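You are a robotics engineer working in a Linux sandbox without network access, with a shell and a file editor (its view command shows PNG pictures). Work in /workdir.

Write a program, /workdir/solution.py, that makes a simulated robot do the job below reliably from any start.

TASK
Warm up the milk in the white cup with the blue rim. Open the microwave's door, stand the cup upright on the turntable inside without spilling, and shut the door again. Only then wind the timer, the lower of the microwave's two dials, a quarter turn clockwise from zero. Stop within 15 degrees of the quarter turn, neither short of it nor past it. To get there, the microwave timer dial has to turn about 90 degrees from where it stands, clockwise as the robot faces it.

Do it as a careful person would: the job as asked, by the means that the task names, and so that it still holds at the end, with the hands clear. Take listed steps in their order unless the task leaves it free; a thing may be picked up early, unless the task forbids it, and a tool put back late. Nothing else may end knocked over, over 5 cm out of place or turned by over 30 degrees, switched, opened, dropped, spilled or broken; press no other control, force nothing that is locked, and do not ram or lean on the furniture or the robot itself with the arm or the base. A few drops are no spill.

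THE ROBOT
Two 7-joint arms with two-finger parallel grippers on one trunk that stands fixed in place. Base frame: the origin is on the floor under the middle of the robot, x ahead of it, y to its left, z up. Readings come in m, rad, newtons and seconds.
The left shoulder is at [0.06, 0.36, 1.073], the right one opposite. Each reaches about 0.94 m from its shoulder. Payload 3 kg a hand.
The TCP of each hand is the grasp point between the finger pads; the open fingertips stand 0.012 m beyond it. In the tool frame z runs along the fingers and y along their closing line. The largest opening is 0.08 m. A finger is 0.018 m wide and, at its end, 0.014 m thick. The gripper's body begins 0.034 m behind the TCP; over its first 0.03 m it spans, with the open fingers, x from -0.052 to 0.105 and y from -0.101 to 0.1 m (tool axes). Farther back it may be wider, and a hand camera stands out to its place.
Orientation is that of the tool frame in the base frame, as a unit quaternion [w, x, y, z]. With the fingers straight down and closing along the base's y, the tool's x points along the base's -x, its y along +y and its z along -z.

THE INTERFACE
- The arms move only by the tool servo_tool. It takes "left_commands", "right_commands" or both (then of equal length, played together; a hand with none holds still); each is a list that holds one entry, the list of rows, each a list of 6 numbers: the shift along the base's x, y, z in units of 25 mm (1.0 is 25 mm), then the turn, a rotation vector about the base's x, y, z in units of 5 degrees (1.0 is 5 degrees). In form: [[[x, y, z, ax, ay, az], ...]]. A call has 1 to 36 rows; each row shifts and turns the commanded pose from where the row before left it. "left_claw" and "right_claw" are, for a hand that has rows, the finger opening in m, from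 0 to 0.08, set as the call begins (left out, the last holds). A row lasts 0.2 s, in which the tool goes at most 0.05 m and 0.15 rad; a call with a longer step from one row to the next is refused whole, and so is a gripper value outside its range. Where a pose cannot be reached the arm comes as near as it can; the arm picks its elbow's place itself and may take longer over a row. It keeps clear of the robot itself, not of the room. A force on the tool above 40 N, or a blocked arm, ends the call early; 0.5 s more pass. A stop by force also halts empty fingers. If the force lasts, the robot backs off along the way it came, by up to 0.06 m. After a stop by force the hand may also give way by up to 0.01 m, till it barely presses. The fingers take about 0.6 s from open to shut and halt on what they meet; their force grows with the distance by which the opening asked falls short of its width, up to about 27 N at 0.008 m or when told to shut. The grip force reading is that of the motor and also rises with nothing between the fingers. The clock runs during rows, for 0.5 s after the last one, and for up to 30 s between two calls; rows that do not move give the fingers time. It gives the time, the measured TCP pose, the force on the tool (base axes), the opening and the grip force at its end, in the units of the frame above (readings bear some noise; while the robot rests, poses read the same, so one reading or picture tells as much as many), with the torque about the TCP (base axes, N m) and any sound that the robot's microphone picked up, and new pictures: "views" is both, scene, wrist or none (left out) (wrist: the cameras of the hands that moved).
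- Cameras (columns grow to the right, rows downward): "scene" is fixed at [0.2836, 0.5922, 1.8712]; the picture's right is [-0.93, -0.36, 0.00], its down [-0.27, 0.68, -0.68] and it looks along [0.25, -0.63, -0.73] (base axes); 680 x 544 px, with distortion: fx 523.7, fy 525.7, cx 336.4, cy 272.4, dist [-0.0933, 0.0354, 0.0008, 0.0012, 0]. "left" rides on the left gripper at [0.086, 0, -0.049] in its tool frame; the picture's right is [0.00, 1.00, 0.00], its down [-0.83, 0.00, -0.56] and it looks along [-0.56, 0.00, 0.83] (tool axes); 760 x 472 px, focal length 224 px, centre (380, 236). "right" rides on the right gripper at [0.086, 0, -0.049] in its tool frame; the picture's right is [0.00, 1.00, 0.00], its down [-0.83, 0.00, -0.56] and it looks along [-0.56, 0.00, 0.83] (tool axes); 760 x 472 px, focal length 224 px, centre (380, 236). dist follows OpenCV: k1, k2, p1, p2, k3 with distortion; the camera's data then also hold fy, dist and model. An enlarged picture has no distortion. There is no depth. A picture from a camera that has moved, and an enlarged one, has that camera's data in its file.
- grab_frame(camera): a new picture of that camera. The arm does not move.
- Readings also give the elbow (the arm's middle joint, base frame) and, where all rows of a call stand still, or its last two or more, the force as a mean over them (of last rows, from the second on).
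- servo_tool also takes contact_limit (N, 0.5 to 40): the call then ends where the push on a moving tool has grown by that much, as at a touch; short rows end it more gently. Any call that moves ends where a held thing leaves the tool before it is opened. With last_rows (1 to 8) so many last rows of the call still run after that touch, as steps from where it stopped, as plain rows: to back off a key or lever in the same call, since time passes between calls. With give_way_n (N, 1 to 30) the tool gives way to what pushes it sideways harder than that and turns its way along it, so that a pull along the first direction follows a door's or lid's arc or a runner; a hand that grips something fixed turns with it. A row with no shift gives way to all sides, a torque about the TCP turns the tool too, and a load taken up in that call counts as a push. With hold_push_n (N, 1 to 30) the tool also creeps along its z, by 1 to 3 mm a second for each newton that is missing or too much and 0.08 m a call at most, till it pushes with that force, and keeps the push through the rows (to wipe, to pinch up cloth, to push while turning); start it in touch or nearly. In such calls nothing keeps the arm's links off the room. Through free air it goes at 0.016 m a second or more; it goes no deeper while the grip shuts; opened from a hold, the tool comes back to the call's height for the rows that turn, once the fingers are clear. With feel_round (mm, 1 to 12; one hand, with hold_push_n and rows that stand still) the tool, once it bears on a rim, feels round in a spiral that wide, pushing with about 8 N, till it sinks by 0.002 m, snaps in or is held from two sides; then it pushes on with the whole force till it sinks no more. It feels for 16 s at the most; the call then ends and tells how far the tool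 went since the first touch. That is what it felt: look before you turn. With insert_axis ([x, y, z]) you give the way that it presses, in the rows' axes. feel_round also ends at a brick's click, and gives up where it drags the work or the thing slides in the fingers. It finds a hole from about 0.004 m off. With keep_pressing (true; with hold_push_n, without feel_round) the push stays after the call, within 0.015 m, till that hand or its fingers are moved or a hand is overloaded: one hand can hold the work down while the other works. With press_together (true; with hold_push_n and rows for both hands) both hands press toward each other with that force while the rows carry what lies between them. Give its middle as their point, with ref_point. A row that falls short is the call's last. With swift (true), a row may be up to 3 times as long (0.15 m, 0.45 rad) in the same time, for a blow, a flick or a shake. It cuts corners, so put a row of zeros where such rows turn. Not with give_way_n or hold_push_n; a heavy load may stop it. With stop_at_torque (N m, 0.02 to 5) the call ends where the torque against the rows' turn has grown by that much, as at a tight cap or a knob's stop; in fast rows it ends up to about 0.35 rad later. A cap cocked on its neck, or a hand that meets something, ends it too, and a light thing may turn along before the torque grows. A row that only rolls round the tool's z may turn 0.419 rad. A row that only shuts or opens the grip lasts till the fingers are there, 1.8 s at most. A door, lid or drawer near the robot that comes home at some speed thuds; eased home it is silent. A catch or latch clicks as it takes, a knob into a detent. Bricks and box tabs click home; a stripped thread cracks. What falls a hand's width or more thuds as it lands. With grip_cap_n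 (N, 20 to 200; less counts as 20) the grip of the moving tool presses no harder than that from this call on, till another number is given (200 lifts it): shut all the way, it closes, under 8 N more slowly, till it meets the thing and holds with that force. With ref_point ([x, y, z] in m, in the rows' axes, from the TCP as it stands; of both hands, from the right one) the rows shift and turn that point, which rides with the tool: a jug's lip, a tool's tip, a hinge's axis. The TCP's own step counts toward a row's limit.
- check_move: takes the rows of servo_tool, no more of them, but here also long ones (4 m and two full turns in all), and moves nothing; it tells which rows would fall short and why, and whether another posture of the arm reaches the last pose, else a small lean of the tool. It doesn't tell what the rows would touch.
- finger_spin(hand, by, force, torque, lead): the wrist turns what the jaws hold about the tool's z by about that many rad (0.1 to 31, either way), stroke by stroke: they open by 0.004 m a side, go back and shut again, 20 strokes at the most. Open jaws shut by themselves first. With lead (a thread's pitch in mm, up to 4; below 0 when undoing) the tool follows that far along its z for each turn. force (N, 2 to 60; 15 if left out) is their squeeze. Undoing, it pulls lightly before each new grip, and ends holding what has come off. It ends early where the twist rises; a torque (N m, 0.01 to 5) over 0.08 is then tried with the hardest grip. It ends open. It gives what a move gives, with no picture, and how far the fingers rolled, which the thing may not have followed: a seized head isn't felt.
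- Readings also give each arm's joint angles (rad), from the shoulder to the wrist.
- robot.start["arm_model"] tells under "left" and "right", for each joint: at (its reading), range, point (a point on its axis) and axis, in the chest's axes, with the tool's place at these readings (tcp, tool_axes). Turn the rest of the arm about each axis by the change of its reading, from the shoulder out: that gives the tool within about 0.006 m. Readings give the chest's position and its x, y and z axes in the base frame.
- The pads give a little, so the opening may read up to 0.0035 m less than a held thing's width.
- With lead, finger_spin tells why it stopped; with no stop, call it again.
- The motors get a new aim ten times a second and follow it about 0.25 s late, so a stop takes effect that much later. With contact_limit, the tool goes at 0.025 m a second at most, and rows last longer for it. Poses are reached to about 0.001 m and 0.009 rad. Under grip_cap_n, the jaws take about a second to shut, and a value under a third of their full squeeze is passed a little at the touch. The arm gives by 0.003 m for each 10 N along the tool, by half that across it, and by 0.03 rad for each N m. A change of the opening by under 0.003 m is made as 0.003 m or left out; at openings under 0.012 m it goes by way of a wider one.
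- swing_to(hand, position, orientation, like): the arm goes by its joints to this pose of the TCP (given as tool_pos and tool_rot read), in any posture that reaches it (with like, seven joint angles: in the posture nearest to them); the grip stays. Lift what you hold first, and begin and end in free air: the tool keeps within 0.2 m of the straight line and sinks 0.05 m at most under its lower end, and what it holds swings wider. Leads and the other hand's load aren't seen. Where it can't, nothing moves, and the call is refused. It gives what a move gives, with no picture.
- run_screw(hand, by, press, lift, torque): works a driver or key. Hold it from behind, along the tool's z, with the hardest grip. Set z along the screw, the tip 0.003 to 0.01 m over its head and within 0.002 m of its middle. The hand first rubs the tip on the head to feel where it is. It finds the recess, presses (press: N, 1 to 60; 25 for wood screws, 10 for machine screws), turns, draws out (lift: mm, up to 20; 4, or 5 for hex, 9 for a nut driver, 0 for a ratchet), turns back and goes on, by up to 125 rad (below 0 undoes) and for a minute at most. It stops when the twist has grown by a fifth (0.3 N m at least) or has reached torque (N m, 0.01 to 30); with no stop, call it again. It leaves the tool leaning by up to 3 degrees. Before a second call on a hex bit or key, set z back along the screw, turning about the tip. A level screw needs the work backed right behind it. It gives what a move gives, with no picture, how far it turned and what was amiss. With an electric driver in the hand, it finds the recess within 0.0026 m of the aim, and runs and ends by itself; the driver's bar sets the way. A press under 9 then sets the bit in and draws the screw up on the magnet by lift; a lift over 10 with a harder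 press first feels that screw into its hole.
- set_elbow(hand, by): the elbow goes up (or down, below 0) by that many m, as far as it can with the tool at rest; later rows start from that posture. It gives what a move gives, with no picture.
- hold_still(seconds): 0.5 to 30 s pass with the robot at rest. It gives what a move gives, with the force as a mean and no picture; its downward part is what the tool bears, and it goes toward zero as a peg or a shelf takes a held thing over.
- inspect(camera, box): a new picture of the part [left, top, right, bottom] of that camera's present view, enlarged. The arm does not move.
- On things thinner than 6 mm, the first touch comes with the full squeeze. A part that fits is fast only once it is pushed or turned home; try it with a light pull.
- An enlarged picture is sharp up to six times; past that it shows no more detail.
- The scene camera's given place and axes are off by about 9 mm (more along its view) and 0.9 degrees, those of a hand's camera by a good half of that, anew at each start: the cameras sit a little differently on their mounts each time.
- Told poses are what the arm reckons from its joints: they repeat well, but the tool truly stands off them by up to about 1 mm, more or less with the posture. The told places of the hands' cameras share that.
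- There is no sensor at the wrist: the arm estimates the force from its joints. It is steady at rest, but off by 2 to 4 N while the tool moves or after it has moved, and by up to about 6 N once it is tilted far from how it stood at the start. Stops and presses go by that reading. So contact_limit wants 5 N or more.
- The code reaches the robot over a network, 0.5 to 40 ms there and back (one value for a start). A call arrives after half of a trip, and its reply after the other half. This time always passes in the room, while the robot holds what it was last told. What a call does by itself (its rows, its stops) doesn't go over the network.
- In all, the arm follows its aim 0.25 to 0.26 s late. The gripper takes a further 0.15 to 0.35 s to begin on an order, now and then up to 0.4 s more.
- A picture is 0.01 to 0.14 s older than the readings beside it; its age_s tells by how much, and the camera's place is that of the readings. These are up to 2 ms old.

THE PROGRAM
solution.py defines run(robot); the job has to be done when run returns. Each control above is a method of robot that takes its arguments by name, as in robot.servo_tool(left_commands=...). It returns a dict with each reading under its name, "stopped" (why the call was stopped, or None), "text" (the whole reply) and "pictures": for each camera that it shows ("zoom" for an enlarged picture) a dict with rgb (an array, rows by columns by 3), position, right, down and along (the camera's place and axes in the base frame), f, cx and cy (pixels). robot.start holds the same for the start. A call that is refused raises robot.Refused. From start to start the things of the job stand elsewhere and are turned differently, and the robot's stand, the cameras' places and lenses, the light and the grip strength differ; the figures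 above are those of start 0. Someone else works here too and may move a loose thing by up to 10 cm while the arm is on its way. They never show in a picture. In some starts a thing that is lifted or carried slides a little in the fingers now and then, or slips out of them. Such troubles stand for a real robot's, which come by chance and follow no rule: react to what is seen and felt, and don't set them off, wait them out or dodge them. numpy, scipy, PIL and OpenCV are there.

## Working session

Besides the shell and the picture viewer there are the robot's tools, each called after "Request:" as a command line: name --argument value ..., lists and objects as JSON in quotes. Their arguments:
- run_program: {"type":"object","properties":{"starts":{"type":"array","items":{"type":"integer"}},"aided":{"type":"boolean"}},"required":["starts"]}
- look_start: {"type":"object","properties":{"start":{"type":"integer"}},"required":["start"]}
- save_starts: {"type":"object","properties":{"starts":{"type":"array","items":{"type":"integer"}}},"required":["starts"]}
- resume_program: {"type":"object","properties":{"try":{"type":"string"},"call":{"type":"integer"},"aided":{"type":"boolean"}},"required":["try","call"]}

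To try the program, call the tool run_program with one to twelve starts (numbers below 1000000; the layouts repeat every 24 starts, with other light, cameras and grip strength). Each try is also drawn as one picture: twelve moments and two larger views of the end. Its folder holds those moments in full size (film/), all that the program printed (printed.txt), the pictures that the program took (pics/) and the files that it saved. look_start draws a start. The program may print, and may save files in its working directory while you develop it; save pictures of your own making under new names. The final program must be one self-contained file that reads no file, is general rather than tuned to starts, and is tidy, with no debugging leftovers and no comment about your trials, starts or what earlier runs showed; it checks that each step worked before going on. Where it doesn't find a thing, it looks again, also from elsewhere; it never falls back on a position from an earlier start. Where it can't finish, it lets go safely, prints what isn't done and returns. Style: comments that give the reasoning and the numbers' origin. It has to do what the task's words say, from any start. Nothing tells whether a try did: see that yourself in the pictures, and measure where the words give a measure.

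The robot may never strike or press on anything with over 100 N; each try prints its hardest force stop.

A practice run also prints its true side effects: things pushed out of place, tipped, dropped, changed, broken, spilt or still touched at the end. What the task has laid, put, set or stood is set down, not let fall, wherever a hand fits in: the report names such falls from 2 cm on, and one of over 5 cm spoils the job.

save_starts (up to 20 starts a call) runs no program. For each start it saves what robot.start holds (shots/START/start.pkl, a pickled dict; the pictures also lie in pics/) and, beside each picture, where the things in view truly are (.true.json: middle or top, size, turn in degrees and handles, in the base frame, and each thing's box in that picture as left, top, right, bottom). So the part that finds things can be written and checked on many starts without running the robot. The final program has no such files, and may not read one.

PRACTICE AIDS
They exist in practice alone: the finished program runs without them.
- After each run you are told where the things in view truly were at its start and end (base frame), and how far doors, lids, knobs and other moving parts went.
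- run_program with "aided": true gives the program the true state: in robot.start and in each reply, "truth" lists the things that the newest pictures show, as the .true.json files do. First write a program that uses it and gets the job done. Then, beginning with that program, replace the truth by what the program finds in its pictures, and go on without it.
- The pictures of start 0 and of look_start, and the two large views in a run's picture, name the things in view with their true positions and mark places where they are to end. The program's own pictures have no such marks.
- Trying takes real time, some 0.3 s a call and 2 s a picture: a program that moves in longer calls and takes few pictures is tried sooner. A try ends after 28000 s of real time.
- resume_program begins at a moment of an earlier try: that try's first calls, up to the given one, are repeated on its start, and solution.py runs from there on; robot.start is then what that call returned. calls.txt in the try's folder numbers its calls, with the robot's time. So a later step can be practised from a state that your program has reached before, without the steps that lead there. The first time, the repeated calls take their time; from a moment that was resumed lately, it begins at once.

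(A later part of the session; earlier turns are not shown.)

```bash
cd /workdir && cat src/40_plan.py
```

```text
# ---------------------------------------------------------------------------------------------
# Planning. Each step has a family of tool paths (oven frame); all are tried from many postures
# of both arms and the best is taken. "Room" is the tightest clearance on the way, in units of
# what is comfortable: 1 is ample, and under LEAST_ROOM a path is not used.
# ---------------------------------------------------------------------------------------------
HAND_ROOM = 0.008    # m: the hand's shape and the microwave's place are known to about 2 mm
ARM_ROOM = 0.022     # m: the balls are good to 5 mm and the elbow strays by 0.04 rad
SELF_ROOM = 0.04     # m: to the robot's own parts, where it would turn aside by itself
JOINT_ROOM = 0.2     # rad: at the end of a joint's range the servo jumps to another posture
LEAST_ROOM = 0.3
# An idle arm is folded over its own base and turned outward, away from the work and the other arm.
PARKED = np.array([-1.2, -0.35, 0.0, 2.0, 0.0, 1.7, -0.3])
WIDE_OPEN = 99.0     # degrees: the door's stop is at 100, and an arm may need nearly all of it
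DOOR_GAP, DIAL_GAP = 0.046, 0.056   # finger openings on the way in: 9 mm to spare on either side

# Ways to hold the door: the TCP in the shut door's frame; the hand's yaw, pitch and roll; the width
# of what it holds. A steep hand takes the bar's top end, so that the palm stays above it. Where the
# bar swings too near the robot's own shoulder, the door's top edge serves for that stretch.
DOOR_HOLDS = np.array(
    [(BAR[0] + 0.001, BAR[1], z, 0, pitch, roll, BAR_WIDTH) for pitch, roll, z in (
        (55, 180, 1.069), (68, 180, 1.074), (42, 180, 1.068), (55, 0, 1.070), (22, 180, 1.03), (22, 0, 1.0))]
    + [(DOOR_WIDTH / 2, y, 1.117, yaw, pitch, roll, DOOR_WIDTH) for y in (-0.31, -0.22) for roll in (0, 180)
       for yaw, pitch in ((90, 60), (90, 75), (90, 90), (-90, 75))])
# Ways to hold the cup: pitch, roll, the TCP's height over its foot, and how far the TCP stays
# short of its axis so that the palm clears the rim by 3 mm. Only a flat hand with the camera on
# top fits into the 0.188 m over the turntable, and then the cup's handle has to point away.
CARRY_HOLDS = np.array([(18, 0, 0.046, 0.0065), (26, 0, 0.043, 0.008), (12, 0, 0.050, 0.0055)])
# To turn the cup or fetch it from under the drawers, it may also be held from higher up, or by
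# the 6 mm of wall above its handle, which suits any heading but is the least firm.
STEEP_HOLDS = np.array([(52, 180, 0.053, 0.0), (65, 180, 0.053, 0.0), (45, 0, 0.053, 0.003)])
RIM_HOLDS = np.array([(20, 0, 0.062, 0.004), (5, 0, 0.065, 0.004)])
FRONT_X = -0.06      # here the cup and its handle pass the roof's edge with 20 mm to spare
HIGH_Z = ROOF_Z + 0.010   # the cup goes low over the roof, where a slip does no harm
STAGE_X = 0.085      # here the cup's foot is 30 mm inside that edge and far from the drawers


def cup_pose(foot, yaw, hold):
    """The tool pose that holds a cup with this foot."""
    pitch, roll, height, short = np.moveaxis(hold, -1, 0)
    return foot - short[..., None] * heading_to(yaw) + height[..., None] * UP, aim(yaw, pitch, roll)


def approach(foot, yaw, hold):
    """The stops on the hand's way to the cup: above the height of its rim, 8 cm off, just clear
    of the rim, and round it. A flat hand comes in level, which keeps it under the drawers."""
    p, r = cup_pose(foot, yaw, hold)
    steep = hold[..., 0] > 40
    along = aim(yaw, np.where(steep, 40.0, 5.0))[..., 2]
    over = p - 0.095 * along + np.where(steep, 0.01, 0.105 - hold[..., 2])[..., None] * UP
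    return [(over, r), (p - 0.08 * along, r), (p - 0.048 * along, r), (p, r)]


def roof_lift(foot):
    """Under the spice shelf there are only 6 mm over the cup's rim."""
    return 0.003 if foot[0] + CUP_RADIUS > 0.19 else 0.006


def cavity_lift(hold):
    """How high the cup goes over the turntable: 12 mm, if that leaves the camera 5 mm under the ceiling."""
    top = (CAMERA_CORNERS @ aim(0 * hold[..., 0], hold[..., 0])[..., 2, :, None]).max((-1, -2))
    return np.minimum(CEILING_Z - 0.005 - top - hold[..., 2] - PLATE[2], 0.012)


def door_pose(angle, slants, hold):
    """The tool pose on the door. The bar is round, so the hand's yaw need not follow the door
    wholly: slants are by how much it is off with the door shut and wide open."""
    slant = slants[..., 0] + (slants[..., 1] - slants[..., 0]) * angle / WIDE_OPEN
    return apply(door_axes(angle), hold[..., :3]), aim(hold[..., 3] + slant - angle, hold[..., 4], hold[..., 5])


def dial_pose(roll, pitch):
    """The pads lie on the outer 13 mm of the dial's drum, and the palm passes the bar by 9 mm."""
    return TIMER + np.zeros(np.shape(roll) + (3,)) - (0.019, 0, 0), turn("x", rad(roll)) @ aim(0 * roll, pitch)


def backed(pose, by):
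    p, r = pose
    return p - by * r[..., 2], r


def off_dial(pose):
    return pose[0] - (0.07, 0, 0), pose[1]


def heading_to(yaw):
    return np.stack([np.cos(rad(yaw)), np.sin(rad(yaw)), 0 * yaw], -1)


# The cup's ways, as lists of (foot, the hand's yaw).
def roof_way(foot, yaw, gate, gate_yaw):
    """Lift, leave the drawers, and go over the roof to its edge above the gate."""
    clear = np.array([min(foot[0], STAGE_X), foot[1], ROOF_Z + 0.006])
    return [(foot + roof_lift(foot) * UP, yaw), (clear, yaw), (gate * (0, 1, 0) + (STAGE_X, 0, HIGH_Z), gate_yaw)]


def cavity_way(gate, gate_yaw, spot, yaw, hold):
    """Down to the gate in front of the opening, and in to over the spot on the turntable. The last
    5 cm go straight ahead, so that the open fingers can leave the cup by the same way."""
    lift = cavity_lift(hold)[..., None] * UP
    before = spot + lift - 0.05 * heading_to(yaw)
    return [(gate * (1, 1, 0) + HIGH_Z * UP, gate_yaw), (gate + lift, gate_yaw),
            ((gate + lift + before) / 2, (gate_yaw + yaw) / 2), (before, yaw), (spot + lift, yaw)]


class Plan:
    """The chosen arm, the posture in which it begins, and the step's own figures."""

    def __init__(self, arm, q, worth, **figures):
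        self.arm, self.q, self.worth, self.path = arm, q, worth, None
        self.__dict__.update(figures)


def pick(path, index):
    return path[0][:, index], path[1][:, index]


def best(plans):
    return max((plan for plan in plans if plan is not None), key=lambda plan: plan.worth, default=None)


class Planner:
    def __init__(self, start):
        self.arms = [Arm(side, start) for side in HANDS]
        self.rng = np.random.default_rng(0)
        self.oven = None
        self.more = np.concatenate([TIMER_BOX, CUP_ZONE])   # what a hand that passes by must not touch
        self.entries = {}

    def other(self, arm):
        return self.arms[arm is self.arms[0]]

    def body_room(self, arm, q, door, other_q=None, hand=False):
        """Room of the arm in postures q; with hand, also that of a hand in free air."""
        middles, radii = arm.cover(q, hand=True)
        links = len(radii) - len(HAND_BALLS)
        n = len(radii) if hand else links
        room = arm.slack(q) / JOINT_ROOM
        if self.oven is not None:
            gap = room_distance(self.oven.to_oven(middles[..., :n, :]), door, self.more if hand else TIMER_BOX)
            room = np.minimum(room, (gap - radii[:n]).min(-1) / ARM_ROOM)
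        other = self.other(arm)
        base, forearm = len(BALLS[0]), sum(map(len, BALLS[:4])) + 3
        gap = np.minimum.reduce([
            ball_gap(middles, radii, *other.cover(PARKED if other_q is None else other_q, hand=True)),
            ball_gap(middles[..., forearm:, :], radii[forearm:], middles[..., :base + 3, :], radii[:base + 3]),
            (box_distance(middles[..., base:, :], STAND) - radii[base:]).min(-1)])
        return np.minimum(room, gap / SELF_ROOM)

    def hand_room(self, path, door, gap, more=TIMER_BOX):
        """Room of the hand alone, on paths (steps, n, ...)."""
        points = hand_skin(gap)
        doors = np.broadcast_to(door, len(path[0]))
        return np.min([room_distance(p[:, None] + points @ inverse(r), d, more).min(-1)
                       for p, r, d in zip(*path, doors)], 0) / HAND_ROOM

    def follow(self, arm, q, path, door, room):
        """Lead postures q (n, 7) along paths as the servo would: the last postures, and the room."""
        q, room = q.copy(), np.array(room, float)
        doors = np.broadcast_to(door, len(path[0]))
        for p, r, d in zip(*self.oven.pose(*path), doors):
            live = np.flatnonzero(room > LEAST_ROOM)
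            if not len(live):
                break
            new, error = arm.solve(q[live], p[live], r[live], 3)
            # Joints that race between neighbouring poses mark a singular posture.
            calm = np.where(error < 1e-3, (0.6 - np.abs(new - q[live]).max(-1)) / 0.25, 0)
            room[live] = np.minimum.reduce([room[live], calm, self.body_room(arm, new, d)])
            q[live] = new
        return q, room

    def trials(self, arm, path, door, room, each):
        """Follow each usable path from several postures: path numbers, first and last postures, room."""
        usable = np.flatnonzero(room > LEAST_ROOM)
        index, first = arm.postures(*self.oven.pose(path[0][0, usable], path[1][0, usable]), each, self.rng)
        index = usable[index]
        last, room = self.follow(arm, first, pick(path, index), door, room[index])
        keep = room > LEAST_ROOM
        return index[keep], first[keep], last[keep], room[keep]

    def choose(self, arm, q, room, cost, **figures):
        """The best trial. Room beyond the ample counts a little, and so does a plain posture;
        with the upper arm upright the robot does not keep to the posture that it is given."""
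        if not len(q):
            return None
        worth = (np.minimum(room, 1) + 0.1 * np.minimum(room, 2) - cost
                 - 0.02 * np.abs(q[:, :3]).sum(1) - 0.05 * (np.abs(q[:, 1]) < 0.15))
        k = worth.argmax()
        return Plan(arm, q[k], worth[k], room=room[k], **{name: v[k] for name, v in figures.items()})

    def search(self, path, door, room, cost, each, **figures):
        """The best of a family of paths, for either arm. The tighter it is, the longer the search."""
        plan = None
        for enough in (1.0, 0.9, 0.7, 0.5, 0.0):
            for arm in self.arms:
                i, q, _, left = self.trials(arm, path, door, room, each)
                plan = best([plan, self.choose(arm, q, left, cost[i], number=i, **{n: np.asarray(v)[i] for n, v in figures.items()})])
            if plan and plan.room > enough:
                plan.path, plan.door = pick(path, [plan.number]), door
                break
        return plan

    def holds(self, plan, q):
        """Whether a plan is still good from the posture that the arm has really taken."""
        room = self.follow(plan.arm, q[None], plan.path, plan.door, [9.0])[1][0]
        return room > max(LEAST_ROOM, min(plan.room, 1) - 0.35)

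    def route(self, arm, begin, end, other_q):
        """Postures that lead through free air from one posture to another: straight, or by way
        of one or two out of many random ones. Near the ends as little room will do as they have."""
        def room(q):
            return self.body_room(arm, q, self.oven.door if self.oven else 0, other_q, hand=True)

        def free(a, b):
            a, b = np.broadcast_arrays(a, b)
            good = np.ones(len(a), bool)
            steps = np.linspace(0, 1, 4 * int(np.abs(b - a).max(initial=0) / 0.16 + 1) + 1)[1:].reshape(-1, 4)
            for t in steps.T[[1, 3, 0, 2]]:   # at most 0.04 rad apart in the end, coarsely first
                q = a[good] + t[:, None, None] * (b - a)[good]
                need = np.minimum(tight[0] + 2 * np.abs(q - begin).max(-1), tight[1] + 2 * np.abs(q - end).max(-1))
                good[good] = (room(q) > np.minimum(need, 1.2) - 0.1).all(0)
            return good

        def length(a, b):
            return np.linalg.norm((a - b) * (1, 1, 1, 1, 0.5, 0.5, 0.3), axis=-1)

        tight = room(np.array([begin, end]))
        if free(begin[None], end)[0]:
            return [end]
        for spread in (0.3, 0.5, 0.7, 0.9):
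            mix = self.rng.dirichlet((0.6, 0.6, 0.4), 500) @ np.array([begin, end, PARKED])
            vias = mix + self.rng.normal(0, spread, mix.shape)
            vias = vias[room(vias) > 1.5][:100]
            near, far = vias[free(vias, begin)], vias[free(vias, end)]
            a, b = np.repeat(near, len(far), 0), np.tile(far, (len(near), 1))
            order = np.argsort(length(begin, a) + 1.2 * length(a, b) + length(b, end))[:100]
            for k in order[free(a[order], b[order])][:1]:
                return [a[k], b[k], end]
        return []

    def look(self, arm, now, target, views):
        """A posture from which the hand's camera sees the target; views are rows of distance,
        yaw, pitch, roll and cost. The target then lies 20 degrees off the fingers' direction,
        in the half of the picture that they leave free."""
        gaze = aim(*views[:, 1:4].T)
        eye, r = target - views[:, :1] * gaze[..., 2], gaze @ turn("y", rad(20))
        sight = eye[:, None] + np.linspace(0, 0.75, 12)[:, None] * (target - eye)[:, None]
        clear = np.flatnonzero(room_distance(sight, self.oven.door).min(1) > 0.02)
        i, q = arm.postures(*self.oven.pose((eye - r @ CAMERA_AT)[clear], r[clear]), 6, self.rng)
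        room = self.body_room(arm, q, self.oven.door, hand=True)
        i, q, room = clear[i[room > 1.3]], q[room > 1.3], room[room > 1.3]
        return self.choose(arm, q, room, views[i, 4] + 0.03 * np.abs(q - now).sum(1), view=views[i])

    def swing(self, begin, end):
        """Swing the door from one angle to another in one hold."""
        g = grid(range(len(DOOR_HOLDS)), (-15, 0, 15, 30), (-15, 0, 20, 40))
        edge = DOOR_HOLDS[g[:, 0].astype(int), 6] == DOOR_WIDTH
        g = g[~edge | ~g[:, 1:].any(1)]
        hold, slants = DOOR_HOLDS[g[:, 0].astype(int)], np.cumsum(g[:, 1:], 1)
        angles = np.linspace(begin, end, 18)
        arc = door_pose(angles[:, None], slants, hold)
        first, last = (arc[0][0], arc[1][0]), (arc[0][-1], arc[1][-1])
        way_in, way_out = through([backed(first, 0.08), first], [2]), line(*last, *backed(last, 0.08), 2)
        path = tuple(np.concatenate([way_in[k], arc[k], way_out[k]]) for k in (0, 1))
        doors = np.r_[[begin] * 3, angles, [end] * 2]
        room = self.hand_room(tuple(a[::2] for a in path), doors[::2], DOOR_GAP, self.more)
        cost = 0.004 * np.abs(g[:, 2]) + 0.002 * np.abs(g[:, 1]) + 0.01 * np.minimum(g[:, 0], 15)
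        return self.search(path, doors, room, cost, 10, hold=hold, slants=slants, end=np.full(len(g), end))

    def door(self, begin, end):
        """The whole swing, or the first of two where that is roomier."""
        plan = self.swing(begin, end)
        room = plan.room if plan else 0
        for middle in (65.0, 45.0, 80.0):
            if room < 0.7 and min(begin, end) + 10 < middle < max(begin, end) - 10:
                legs = self.swing(begin, middle), self.swing(middle, end)
                if all(legs) and min(leg.room for leg in legs) > room:
                    plan, room = legs[0], min(leg.room for leg in legs)
        return plan

    def dial(self, by):
        """Turn the timer by its drum. The hand is 0.2 m wide and the dial only 0.09 m over the
        counter, so the hand cannot roll past 45 degrees either way."""
        g = grid((0, 8), np.arange(-40, 41, 10))
        pitch, begin = g[:, 0], g[:, 1] - by / 2
        arc = dial_pose(begin + np.linspace(0, by, 8)[:, None], pitch)
        first, last = (arc[0][0], arc[1][0]), (arc[0][-1], arc[1][-1])
        way_in, way_out = through([off_dial(first), first], [3]), line(*last, *off_dial(last), 3)
        path = tuple(np.concatenate([way_in[k], arc[k], way_out[k]]) for k in (0, 1))
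        room = self.hand_room(path, 0.0, DIAL_GAP, TIMER_BOX[:0]) * 1.6   # the fingertips are meant to come near
        return self.search(path, 0.0, room, 0.005 * (np.abs(g[:, 1]) + pitch), 30, pitch=pitch, begin=begin)

    def ways_in(self, arm):
        """Ways from over the roof's edge to the turntable. They are found from the turntable
        outward, as it is tightest there; the servo's path is the same in both directions."""
        key = arm.side, round(self.oven.door)
        if key in self.entries:
            return self.entries[key]
        found = []
        for offs in ((0.0, 0.025, 0.045), (0.065, 0.08)):     # how far the cup stands from the middle
            g = grid(range(len(CARRY_HOLDS)), offs, (-30, 0, 30), np.arange(-30, 31, 10), (-20, 0, 20), (-0.04, 0.0))
            g = g[(g[:, 1] > 0) | (g[:, 2] == 0)]
            hold, off, side, yaw = CARRY_HOLDS[g[:, 0].astype(int)], g[:, 1], rad(g[:, 2]), g[:, 3]
            spot = PLATE + off[:, None] * np.stack([-np.cos(side), np.sin(side), 0 * side], 1)
            gate = spot * (0, 1, 1) + np.stack([FRONT_X + 0 * off, g[:, 5], 0 * off], 1)
            gate_yaw = yaw + g[:, 4]
            path = through([cup_pose(*stop, hold) for stop in cavity_way(gate, gate_yaw, spot, yaw, hold)[::-1]], [2, 3, 3, 6])
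            room = self.hand_room(tuple(a[:9:2] for a in path), self.oven.door, FULL_OPEN) * 1.2
            i, _, q, left = self.trials(arm, path, self.oven.door, room, 5)
            cost = 5 * off[i] + 0.02 * g[i, 0] + 0.002 * np.abs(g[i, 4])
            found.append((q, left, cost, hold[i], spot[i], yaw[i], gate[i], gate_yaw[i]))
            if (left > 1).sum() > 100:
                break
        found = [np.concatenate(column) for column in zip(*found)]
        # Keep the best of each kind of posture, so that some of them also suit the cup's place.
        order = np.argsort(found[2] - np.minimum(found[1], 1.1))
        kind = np.c_[np.round(found[0] / 0.35), found[3][:, 0]][order]
        order = order[np.sort(np.unique(kind, axis=0, return_index=True)[1])][:120]
        self.entries[key] = [column[order] for column in found]
        return self.entries[key]

    def grasp_room(self, foot, heading, yaw, hold):
        """Room of the hand as it comes to the cup: to the furniture, and to the cup's handle,
        whose heading is known to about 6 degrees."""
        path = through([*approach(foot, yaw, hold), cup_pose(foot + roof_lift(foot) * UP, yaw, hold)], [2, 2, 2, 2])
        room = self.hand_room(tuple(a[::2] for a in path), self.oven.door, FULL_OPEN)
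        handle = (foot + handle_line(heading + np.array([-6.0, 0.0, 6.0]))).reshape(-1, 3)
        local = (handle - path[0][..., None, :]) @ path[1]
        palm = box_distance(local, HAND_BOXES).min((0, 2))
        fingers = box_distance(local, np.concatenate([finger_boxes(FULL_OPEN), finger_boxes(2 * CUP_RADIUS)]))
        over_handle = hold[:, 2] > 0.064
        gap = np.minimum(palm, np.where(over_handle, 1.0, fingers.min((0, 2)))) - HANDLE_RADIUS
        return np.minimum(room, 0.3 + gap / 0.003)

    def carry(self, foot, heading):
        """Take the cup from the roof straight into the microwave."""
        g = grid(range(len(CARRY_HOLDS)), np.arange(-60, 61, 7.5))
        holds, yaws = CARRY_HOLDS[g[:, 0].astype(int)], g[:, 1]
        rooms = self.grasp_room(foot, heading, yaws, holds)
        plans = []
        for arm in self.arms:
            q, room, cost, hold, spot, spot_yaw, gate, gate_yaw = self.ways_in(arm)
            i, j = np.nonzero((hold[:, None] == holds).all(-1) & (rooms > LEAST_ROOM))
            if not len(i):
                continue
            way = roof_way(foot, yaws[j], gate[i], gate_yaw[i]) + cavity_way(gate[i], gate_yaw[i], spot[i], spot_yaw[i], hold[i])
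            poses = approach(foot, yaws[j], hold[i]) + [cup_pose(*stop, hold[i]) for stop in way]
            back = through(poses[7::-1], [4, 10, 3, 1, 1, 1, 2])
            first, left = self.follow(arm, q[i], back, self.oven.door, np.minimum(room[i], rooms[j]))
            cost = cost[i] + 0.001 * np.abs(yaws[j]) + 0.001 * np.abs(wrap(heading - yaws[j]))
            k = np.argsort(cost - np.minimum(left, 1) + 9 * (left <= LEAST_ROOM))[:60]
            left[k] = np.minimum(left[k], self.hand_room(tuple(a[4:18:2, k] for a in back), self.oven.door, FULL_OPEN))
            k = k[left[k] > LEAST_ROOM]
            i, j = i[k], j[k]
            plan = self.choose(arm, first[k], left[k], cost[k], number=k, hold=hold[i], yaw=yaws[j], spot=spot[i],
                               spot_yaw=spot_yaw[i], gate=gate[i], gate_yaw=gate_yaw[i])
            if plan:
                plan.door = self.oven.door
                plan.path = pick(through(poses, [2, 1, 1, 1, 3, 10, 4, 6, 3, 3, 2]), [plan.number])
                plan.way = (roof_way(foot, plan.yaw, plan.gate, plan.gate_yaw)
                            + cavity_way(plan.gate, plan.gate_yaw, plan.spot, plan.spot_yaw, plan.hold))
                plans.append(plan)
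        return best(plans)

    def stage(self, foot, heading):
        """Stand the cup near the roof's front edge, in reach of the arm that has the best way
        into the microwave, with its handle turned away from that hand as far as can be."""
        ways = [self.ways_in(arm) for arm in self.arms]
        way = best(self.choose(arm, w[0], w[1], w[2], gate=w[6], gate_yaw=w[7]) for arm, w in zip(self.arms, ways))
        if way is None:
            return None
        kinds = np.concatenate([CARRY_HOLDS[:2], STEEP_HOLDS, RIM_HOLDS])
        weakness = np.array([0, 0, 0.02, 0.02, 0.02, 0.25, 0.6])
        g = grid(range(len(kinds)), np.arange(-70, 71, 10))
        rooms = self.grasp_room(foot, heading, g[:, 1], kinds[g[:, 0].astype(int)])
        ends = np.arange(-70.0, 71, 20)
        g, rooms = np.repeat(g, len(ends), 0), np.repeat(rooms, len(ends))
        kind, yaw, end = g[:, 0].astype(int), g[:, 1], np.tile(ends, len(g) // len(ends))
        amiss = np.abs(wrap(heading + end - yaw - way.gate_yaw))
        cost = weakness[kind] + 0.008 * np.maximum(amiss - 30, 0) + 0.001 * amiss
        few = np.argsort(cost - np.minimum(rooms, 1))[:260]
        hold, yaw, end, cost = kinds[kind[few]], yaw[few], end[few], cost[few]
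        stops = roof_way(foot, yaw, way.gate, end)
        poses = approach(foot, yaw, hold) + [cup_pose(*stop, hold) for stop in stops]
        poses += approach(stops[-1][0] * (1, 1, 0) + ROOF_Z * UP, end, hold)[::-1]
        path = through(poses, [2, 1, 1, 1, 3, 14, 1, 1, 1, 2])
        room = np.minimum(rooms[few], self.hand_room(tuple(a[6::3] for a in path), self.oven.door, FULL_OPEN))
        plan = self.search(path, self.oven.door, room, cost, 5, hold=hold, yaw=yaw, end=end)
        if plan:
            plan.way = roof_way(foot, plan.yaw, way.gate, plan.end)
        return plan

    def onward(self, foot, heading):
        """Take a cup that has come to stand in the doorway straight on to the turntable."""
        g = grid(range(len(CARRY_HOLDS)), np.arange(-45, 46, 7.5), (0.025, 0.045, 0.065))
        hold, yaw = CARRY_HOLDS[g[:, 0].astype(int)], g[:, 1]
        spot = foot + g[:, 2:] * heading_to(yaw)
        off = np.linalg.norm(spot - PLATE, axis=1)
        lift = cavity_lift(hold)[:, None] * UP
        stops = [cup_pose(foot + lift, yaw, hold), cup_pose(spot + lift, yaw, hold)]
        path = through(approach(foot, yaw, hold) + stops, [2, 1, 1, 1, 3])
        room = np.minimum(self.grasp_room(foot, heading, yaw, hold), self.hand_room(path, self.oven.door, FULL_OPEN) * 1.2)
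        plan = self.search(path, self.oven.door, room * (off < ON_PLATE - 0.005), 5 * off, 10, hold=hold, yaw=yaw, spot=spot)
        if plan:
            plan.way = [(foot, plan.yaw), (plan.spot, plan.yaw)]
        return plan

    def cup(self, foot, heading, untouched):
        """The next thing to do with a cup that stands here. Where the straight way in is tight,
        it is worth standing the cup in a better place first, but only once."""
        if foot[2] < CEILING_Z:
            return self.onward(foot, heading)
        plan = self.carry(foot, heading)
        if plan is None or untouched and plan.room < 0.8:
            return self.stage(foot, heading) or plan
        return plan
```

```bash
cd /workdir && cat src/50_moves.py
```

```text
# ---------------------------------------------------------------------------------------------
# Moving.
# ---------------------------------------------------------------------------------------------
ROW_TIME, MOST_ROWS = 0.2, 36
# Top speeds in m/s: in free air, with milk or near things, inside the microwave, into contact.
BRISK, CALM, GENTLE, CREEP = 0.16, 0.09, 0.06, 0.025


class Body:
    """The robot's controls, in terms of postures and of poses in the oven frame."""

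    def __init__(self, robot, planner):
        self.robot, self.planner, self.now = robot, planner, robot.start
        # Rows count from the commanded pose, which under load is not the measured one.
        self.aims = {arm: self.measured(arm) for arm in planner.arms}

    def read(self, arm, name):
        return np.array(self.now[f"{arm.side}_{name}"])

    def joints(self, arm):
        return self.read(arm, "joint angles")

    def gap(self, arm):
        return float(self.read(arm, "finger_gap"))

    def measured(self, arm):
        """The tool's pose in the base frame."""
        return self.read(arm, "tool_pos"), Rotation.from_quat(np.roll(self.read(arm, "tool_rot"), -1)).as_matrix()

    def pose(self, arm):
        """The commanded pose in the oven frame."""
        p, r = self.aims[arm]
        return self.planner.oven.to_oven(p), self.planner.oven.axes.T @ r

    def play(self, arm, rows, claw=None, **options):
        if claw is not None:
            options[f"{arm.side}_claw"] = float(claw)
        self.now = self.robot.servo_tool(**{f"{arm.side}_commands": [np.asarray(rows).tolist()]}, **options)
        return self.now["stopped"]

    def trace(self, arm, curve, speed, **options):
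        """Lead the tool along curve(t), t from 0 to 1, easing in and out so that the milk stays
        calm. Tells whether it got to the end."""
        def steps(t):
            p, r = self.planner.oven.pose(*curve(t))
            p, r = np.concatenate([[self.aims[arm][0]], p]), np.concatenate([[self.aims[arm][1]], r])
            return p[1:], r[1:], np.diff(p, axis=0), rotvec(r[1:] @ inverse(r[:-1]))

        *_, shifts, turns = steps(np.linspace(0, 1, 12))
        length = np.maximum(np.linalg.norm(shifts, axis=1), 0.3 * np.linalg.norm(turns, axis=1)).sum()
        n = int(1.5 * length / (speed * ROW_TIME)) + 2   # the eased top speed is 1.5 times the mean
        t = np.arange(1, n + 1) / n
        p, r, shifts, turns = steps(t * t * (3 - 2 * t))
        rows = np.c_[shifts / 0.025, deg(turns) / 5]     # servo_tool's units
        for part in np.array_split(np.arange(n), -(-n // MOST_ROWS)):
            stopped = self.play(arm, rows[part], **options)
            self.aims[arm] = p[part[-1]], r[part[-1]]
            if stopped or np.linalg.norm(self.measured(arm)[0] - p[part[-1]]) > 0.012:
                self.aims[arm] = self.measured(arm)
                return False
        return True

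    def move(self, arm, pose, speed=BRISK, **options):
        p, r = self.pose(arm)
        spin = rotvec(pose[1] @ r.T)
        return self.trace(arm, lambda t: (p + t[:, None] * (pose[0] - p), matrix(t[:, None] * spin) @ r),
                          speed, **options)

    def grip(self, arm, opening):
        """Set the fingers, give them their 1.4 s at the worst, and tell the opening."""
        self.play(arm, np.zeros((6, 6)), claw=opening)
        return self.gap(arm)

    def astray(self, arm, q):
        """How far (m) any part of the arm stands from where posture q would have it."""
        return np.linalg.norm(arm.cover(q)[0] - arm.cover(self.joints(arm))[0], axis=1).max()

    def hop(self, arm, q, within):
        """One short swing. The robot lets its elbow settle a little off the posture that it is
        given, always to the same side, so further tries lean the other way."""
        p, r = arm.tool(q)
        like = q
        for _ in range(4):
            try:
                self.now = self.robot.swing_to(hand=arm.side, position=p.tolist(), like=like.tolist(),
                                               orientation=np.roll(Rotation.from_matrix(r).as_quat(), 1).tolist())
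            except self.robot.Refused:
                return False
            self.aims[arm] = self.measured(arm) if self.now["stopped"] else (p, r)
            if self.now["stopped"] or not within < self.astray(arm, q) < 0.08:
                break
            like = np.clip(like + 1.2 * (q - self.joints(arm)), arm.low, arm.high)
        return not self.now["stopped"] and self.astray(arm, q) < 0.04

    def reach(self, arm, end):
        """Go to a posture through free air, by another route if the robot turns one down. The
        hops are so short that swing_to has no other way to take than the straight one."""
        for _ in range(4):
            route = self.planner.route(arm, self.joints(arm), end, self.joints(self.planner.other(arm)))
            legs = zip([self.joints(arm)] + route, route)
            hops = [q for a, b in legs for q in np.linspace(a, b, int(np.ceil(np.abs(b - a).max() / 0.7)) + 1)[1:]]
            if route and all(self.hop(arm, q, 0.008 if q is hops[-1] else 0.02) for q in hops):
                return True
        return False

    def from_park(self, arm):
        return self.astray(arm, PARKED)

    def park(self, arm):
        return self.from_park(arm) < 0.04 or self.reach(arm, PARKED)

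    def travel(self, plan):
        """Park the other arm and go to where the plan begins."""
        return (self.park(self.planner.other(plan.arm)) and self.reach(plan.arm, plan.q)
                and (plan.path is None or self.planner.holds(plan, self.joints(plan.arm))))
```

```bash
cd /workdir && cat src/70_job.py
```

```text
# ---------------------------------------------------------------------------------------------
# The job.
# ---------------------------------------------------------------------------------------------
FRONT = grid((0, 0.1), (-0.46, 0), (0.87, ROOF_Z))          # corners of what to enlarge on
ROUND_CUP = grid((-0.06, 0.06), (-0.06, 0.06), (0, CUP_HEIGHT))
ROUND_DIAL = TIMER + grid((-0.034, 0), (-0.035, 0.035), (-0.035, 0.035))
# Places for the cup's foot, 3 mm apart: half the width of its blue rim.
ROOF_FEET = grid(np.arange(0, 0.34, 0.003), np.arange(-0.47, 0.02, 0.003), [ROOF_Z])
CAVITY_FEET = grid(np.arange(0.03, 0.3, 0.003), np.arange(-0.3, -0.06, 0.003), [PLATE[2]])
NEARBY = grid(*[np.arange(-0.03, 0.031, 0.003)] * 2, [0])
EDGE = 2          # the number of the stop at the roof's edge on the cup's way
STROKE = 52.0     # degrees: the most that the hand turns the timer in one hold
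# The timer runs back by 0.3 degrees a second, so it loses about 2 degrees between two holds and
# about 4 while the hand is taken away at the end.
STROKE_LOSS, WOUND = 2.0, 94.0


class Job:
    def __init__(self, robot):
        self.robot = robot
        self.planner = Planner(robot.start)
        self.body = Body(robot, self.planner)
        self.arms = self.planner.arms
        self.mounts = [np.zeros(6), np.zeros(6)]
        self.survey = []   # pictures of the shut microwave
        self.cup_inside, self.grips = False, 0

    @property
    def oven(self):
        return self.planner.oven

    # Looking.
    def shot(self, arm, points=None):
        """A picture from this hand's camera; with points (oven frame), enlarged on them."""
        if points is None:
            picture = self.robot.grab_frame(camera=arm.side)["pictures"][arm.side]
        else:
            p, r = self.body.measured(arm)
            local = ((self.oven.to_base(points) - p) @ r - CAMERA_AT) @ CAMERA_AXES
            parts = 0.5 + FOCAL * local[:, :2] / np.maximum(local[:, 2:], 0.01) / FRAME_SIZE
            low, high = np.clip(parts.min(0) - 0.02, 0, 1), np.clip(parts.max(0) + 0.02, 0, 1)
            half = max((high - low).max() / 2, 1 / 12)   # sharp up to six times
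            middle = np.clip((low + high) / 2, half, 1 - half)
            box = np.round([(middle - half) * FRAME_SIZE, (middle + half) * FRAME_SIZE])
            picture = self.robot.inspect(camera=arm.side, box=box.astype(int).ravel().tolist())["pictures"]["zoom"]
        return Shot(picture, self.body.gap(arm), self.mounts[self.arms.index(arm)])

    def view(self, arms, target, views, earlier):
        """Take one of these arms to where its camera sees the target, from a side as far as may
        be from the earlier yaws, to which the new one is added. Gives the arm, if it got there."""
        apart = np.abs(views[:, 1:2] - earlier).min(1, initial=45)
        cost = views[:, 0] + 0.002 * np.abs(views[:, 1]) - 0.004 * views[:, 2] - 0.01 * apart
        folding = {arm: 0.3 * self.body.from_park(self.planner.other(arm)) for arm in arms}
        plan = best(self.planner.look(arm, self.body.joints(arm), target, np.c_[views, cost + folding[arm]]) for arm in arms)
        if plan is None:
            return None
        earlier.append(plan.view[1])
        return plan.arm if self.body.travel(plan) else None

    def ready(self, make_plan, what):
        """Plan a step and go to where it begins; anew, if the arm ends in a posture that won't do."""
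        for _ in range(4):
            plan = make_plan()
            if plan and self.body.travel(plan):
                return plan
        raise Stuck(f"neither arm has a clear way to {what}")

    # The microwave's place.
    def refit(self):
        self.planner.oven, shares = fit_oven(self.survey, self.oven, self.mounts, (0.02, 0.008, 0.003, 0.002))
        return shares

    def sight_oven(self):
        """Find the microwave without moving through the room: the hands only turn where they are."""
        wide = []
        for turned in (0, 35, -70):
            for arm in self.arms:
                if turned:
                    self.body.play(arm, np.tile((0, 0, 0, 0, 0, turned / 5 / 14), (14, 1)))
                wide.append(self.shot(arm))
            for guess in guess_ovens(wide):
                self.planner.oven = guess
                self.survey = [self.shot(arm, FRONT) for arm in self.arms]
                if self.refit().max() > 0.5:
                    return
                self.mounts[0][:] = self.mounts[1][:] = 0
        self.planner.oven = None
        raise Stuck("the microwave is not in sight")

    def find_oven(self):
        """Two views from each hand, one of them aslant, tell the microwave's place from the
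        errors of the cameras' mounts."""
        self.sight_oven()
        above = grid((0.3, 0.38, 0.46), np.arange(-45, 46, 15), (30, 40), [0])
        aslant = grid((0.3, 0.38, 0.46), np.arange(-50, 51, 10), (15, 25), (-60, 0, 60))
        for arm in self.arms:
            yaws, good = [], 0
            for views in (above, aslant) * 2:
                if good < 2 and self.view([arm], np.array([0.0, -0.22, 1.03]), views, yaws):
                    self.survey.append(self.shot(arm, FRONT))
                    good += self.refit()[-1] > 0.5
        if (self.refit() > 0.5).sum() < 3:
            raise Stuck("the microwave is not seen well enough to work on it")

    # The door and the timer.
    def seize(self, arm, pose, width):
        """Feel the way to a part of the microwave and shut the fingers on it."""
        return (self.body.move(arm, pose, CREEP, contact_limit=10)
                and abs(self.body.grip(arm, 0) - width) < 0.005)

    def see_door(self, arm, doubt):
        """Believe a picture that shows the door more than doubt degrees from where it is reckoned
        to be. Tells whether the picture shows the door at all."""
        angle, share = door_angle(self.shot(arm), self.oven)
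        if share > 0.4 and abs(angle - self.oven.door) > doubt:
            self.oven.door = max(angle, 0.0)
        return share > 0.4

    def find_door(self):
        views, yaws = grid((0.3, 0.38), np.arange(-75, 76, 15) - self.oven.door, (25, 40), [0]), []
        for _ in range(3):
            arm = self.view(self.arms, door_axes(self.oven.door) @ (0.0, -0.17, 1.0), views, yaws)
            if arm and self.see_door(arm, 0):
                return
        raise Stuck("the door is neither felt nor seen")

    def swing_door(self, end):
        """One hold on the door, which may take it only part of the way."""
        def swing(a, b, speed):
            return self.body.trace(arm, lambda t: door_pose(a + t * (b - a), plan.slants, plan.hold), speed)

        plan = self.ready(lambda: self.planner.door(self.oven.door, end), "the door")
        arm, begin, width, felt = plan.arm, self.oven.door, plan.hold[6], False
        if begin == 0 < end:   # this near view of the window tells most about the hand that is to grip
            self.survey.append(self.shot(arm))
            self.refit()
        self.body.grip(arm, DOOR_GAP)
        if self.seize(arm, door_pose(np.float64(begin), plan.slants, plan.hold), width):
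            if plan.end > 0:
                swing(begin, plan.end, 0.12)
                felt = abs(self.body.gap(arm) - width) < 0.005
            elif swing(begin, min(begin, 4.0), 0.12):
                # The last 4 degrees are eased home, and 0.4 more (2 mm) make sure of the latch.
                swing(min(begin, 4.0), -0.4, CREEP)
                felt = "click" in self.body.now["text"]
            p = self.body.pose(arm)[0]
            self.oven.door = max(wrap(deg(np.arctan2(plan.hold[1], plan.hold[0]) - np.arctan2(p[1], p[0]))), 0.0)
        self.body.grip(arm, DOOR_GAP)
        self.body.move(arm, backed(self.body.pose(arm), 0.08), CALM)
        self.body.grip(arm, FULL_OPEN)
        if not self.see_door(arm, 3 if felt else 0) and not felt:
            self.find_door()

    def move_door(self, end, within):
        for _ in range(5):
            self.swing_door(end)
            if abs(self.oven.door - end) < within:
                return
        raise Stuck(f"the door stays at {self.oven.door:.0f} degrees")

    def read_timer(self, plan, reckoned):
        """The timer's turn by eye, once a picture agrees with the reckoning or with another picture."""
        seen = [reckoned]
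        for roll in (None, STROKE / 2, 0.0, STROKE):
            if roll is not None:
                self.body.move(plan.arm, off_dial(dial_pose(plan.begin + roll, plan.pitch)))
            angle, contrast = dial_angle(self.shot(plan.arm, ROUND_DIAL), self.oven)
            if contrast > 1.5:
                if np.abs(np.subtract(seen, angle)).min() < 8:
                    return angle
                seen.append(angle)
        return reckoned

    def wind_timer(self):
        plan = self.ready(lambda: self.planner.dial(STROKE), "the timer")
        arm, angle = plan.arm, 0.0
        self.body.grip(arm, DIAL_GAP)
        for _ in range(6):
            angle = self.read_timer(plan, angle)
            missing = WOUND - angle
            if abs(missing) < 6:
                return
            by = missing / np.ceil(abs(missing) / (STROKE - STROKE_LOSS)) + STROKE_LOSS
            begin = plan.begin + (STROKE - by) / 2
            first = dial_pose(begin, plan.pitch)
            if self.body.move(arm, off_dial(first)) and self.seize(arm, first, DIAL_WIDTH):
                self.body.trace(arm, lambda t: dial_pose(begin + by * t, plan.pitch), CALM)
                angle += deg(rotvec(self.body.pose(arm)[1] @ first[1].T)[0]) - STROKE_LOSS
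            self.body.grip(arm, DIAL_GAP)
            self.body.move(arm, off_dial(self.body.pose(arm)), CALM)
        raise Stuck(f"the timer stands at about {angle:.0f} degrees")

    # The cup.
    def see_cup(self, arm, feet):
        """The cup's foot among these places, first roughly and then enlarged; its share; the picture."""
        foot, _ = standing_cup(self.shot(arm, feet + CUP_HEIGHT * UP), self.oven, feet)
        shot = self.shot(arm, foot + ROUND_CUP)
        return *standing_cup(shot, self.oven, foot + NEARBY), shot

    def find_cup(self):
        """Look from one side after another till two pictures agree on where the cup stands.
        Gives its foot and the heading of its handle."""
        for feet in (CAVITY_FEET, ROOF_FEET) if self.cup_inside else (ROOF_FEET, CAVITY_FEET):
            target, distances = np.array([0.12, *feet.mean(0)[1:]]), (0.3, 0.36)
            yaws, sightings = [], []
            for _ in range(4):
                views = grid(distances, np.arange(-60, 61, 15), (18, 26, 34, 42), [0])
                arm = self.view(self.arms, target + 0.04 * UP, views, yaws)
                if arm is None:
                    continue
                foot, share, shot = self.see_cup(arm, feet)
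                if share > 0.4:
                    scores = handle_scores(shot, self.oven, foot)
                    for other, more in sightings:
                        if np.linalg.norm(foot - other) < 0.008:
                            return (foot + other) / 2, HEADINGS[(scores + more).argmax()]
                    sightings.append((foot, scores))
                    target, distances = foot, (0.2, 0.26, 0.32)
        raise Stuck("the cup is not seen standing on the microwave or in it")

    def still_there(self, arm, foot):
        """Whether the cup stands where it was found. The open fingers have 6 mm to spare on either
        side; along the line of sight a flat view tells less, and one from under the rim nothing."""
        shot = self.shot(arm, foot + ROUND_CUP)
        sight = foot + RIM_Z * UP - self.oven.to_oven(shot.place())
        slope = -sight[2] / np.linalg.norm(sight)
        seen, share = standing_cup(shot, self.oven, foot + NEARBY)
        along, across, _ = np.abs((seen - foot) @ turn("z", np.arctan2(sight[1], sight[0])))
        return slope < 0.07 or share > 0.25 and across < 0.006 and along < max(0.007, 0.003 / slope)

    def take(self, plan, foot, trail):
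        """Close in on the cup, looking at each stop whether someone has moved it, and grip it."""
        for pose in approach(foot, plan.yaw, plan.hold):
            arrived = self.body.move(plan.arm, pose, CALM)
            if not (arrived and self.still_there(plan.arm, foot)):
                return False
            trail.append(pose)
        return abs(self.body.grip(plan.arm, 0) - 2 * RIM_RADIUS) < 0.005

    def has_cup(self, arm):
        return self.body.gap(arm) > CUP_RADIUS

    def carry(self, plan, trail):
        """Lead the cup along its way, watching how it sits in the fingers, and give its last hold.
        It goes back to the roof if the arm is hindered, or if it slides so far that it no longer
        fits in. While it is still up there, any slide or tilt is worth a fresh grip or two."""
        def watch(expected):
            if plan.hold[1] == 180:   # the camera is under the rim, and only the fingers tell of the cup
                return expected, 1.0
            return fit_hold(self.shot(arm), self.body.measured(arm), expected)

        def lead(foot, yaw):
            hold, low = plan.hold + slide, foot[2] < CEILING_Z
            pose = cup_pose(np.r_[foot[:2], PLATE[2] + cavity_lift(hold)] if low else foot, yaw, hold)
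            arrived = self.body.move(arm, pose, GENTLE if low and foot[0] > 0 else CALM)
            if not low:
                trail.clear()
            if arrived or not low:
                trail.append(pose)
            return arrived and self.has_cup(arm)

        arm, slide = plan.arm, np.zeros(4)
        first, _ = watch(plan.hold)   # slides count from here, which cancels the error of the camera's mount
        for k, (foot, yaw) in enumerate(plan.way):
            arrived = lead(foot, yaw)
            if not self.has_cup(arm):
                break
            seen, share = watch(first + slide)
            slide = seen - first if share > 0.4 else slide
            loose = (share <= 0.4 or np.abs(slide).max() > 0.005) and foot[2] > CEILING_Z and self.grips < 5
            jammed = foot[0] < 0 and cavity_lift(plan.hold + slide) < 0.003
            if loose or jammed or not arrived:
                for stop in plan.way[EDGE:k][::-1]:
                    if not lead(*stop):
                        break
                break
        return plan.hold + slide

    def set_down(self, arm, hold):
        """Lower the cup till it is felt to stand, or to 3 mm under where it should."""
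        for _ in range(2):
            p, r = self.body.pose(arm)
            foot, _ = held_cup((p, r), hold)
            level = COUNTER_Z if foot[0] < 0.02 else ROOF_Z if foot[2] > CEILING_Z else PLATE[2]
            if foot[2] > level + 0.002:
                self.body.move(arm, (p + (level - 0.003 - foot[2]) * UP, r), 0.006, contact_limit=5)
        self.body.grip(arm, FULL_OPEN)

    def move_cup(self, plan, foot):
        """Take the cup along one plan's way, and bring the empty hand back into free air by the
        trail of poses on which it came. Tells whether the cup was seen on the turntable meanwhile."""
        arm, trail, placed = plan.arm, [], False
        if self.take(plan, foot, trail):
            self.grips += 1
            hold = self.carry(plan, trail)
            if self.has_cup(arm):
                self.set_down(arm, hold)
            foot, axes = held_cup(self.body.pose(arm), hold)
            if foot[2] > CEILING_Z:
                trail = approach(foot, deg(np.arctan2(axes[1, 0], axes[0, 0])), hold)[:3]
        else:
            self.body.grip(arm, FULL_OPEN)
        self.cup_inside = foot[2] < CEILING_Z
        for p, r in trail[::-1]:
            self.body.move(arm, (p, r), CALM)
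            if self.cup_inside and not placed and p[0] < foot[0] - 0.04 and p[2] < CEILING_Z:
                seen, share, _ = self.see_cup(arm, CAVITY_FEET)
                placed = share > 0.4 and np.linalg.norm(seen - PLATE) < ON_PLATE
        if self.body.gap(arm) < FULL_OPEN - 0.003:   # fingers that have lost the cup open only now, clear of it
            self.body.grip(arm, FULL_OPEN)
        return placed

    def put_cup_in(self):
        """Rounds of finding the cup and moving it. If it is moved or slips, that costs one more."""
        for _ in range(12):
            foot, heading = self.find_cup()
            if np.linalg.norm(foot - PLATE) < ON_PLATE or self.move_cup(
                    self.ready(lambda: self.planner.cup(foot, heading, untouched=not self.grips), "the cup"), foot):
                self.planner.more = TIMER_BOX   # the roof is free now
                return
        raise Stuck("the cup does not get onto the turntable")

    def withdraw(self):
        return all([self.body.park(arm) for arm in sorted(self.arms, key=self.body.from_park, reverse=True)])


def run(robot):
    job = Job(robot)
    steps = [("find the microwave", job.find_oven),
             ("open the door", lambda: job.move_door(WIDE_OPEN, within=3)),
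             ("stand the cup on the turntable", job.put_cup_in),
             ("shut the door", lambda: job.move_door(0.0, within=1)),
             ("wind the timer", job.wind_timer)]
    try:
        while steps:
            steps[0][1]()
            steps.pop(0)
    except Stuck as why:   # every step lets go of what it holds before it gives up
        print(f"Stopped: {why}. Not done: {', '.join(name for name, _ in steps)}.")
    if job.oven and not job.withdraw():
        print("The hands are empty, but an arm could not be folded away.")
    if not steps:
        print("The milk is in the microwave, the door is shut and the timer is wound.")
```

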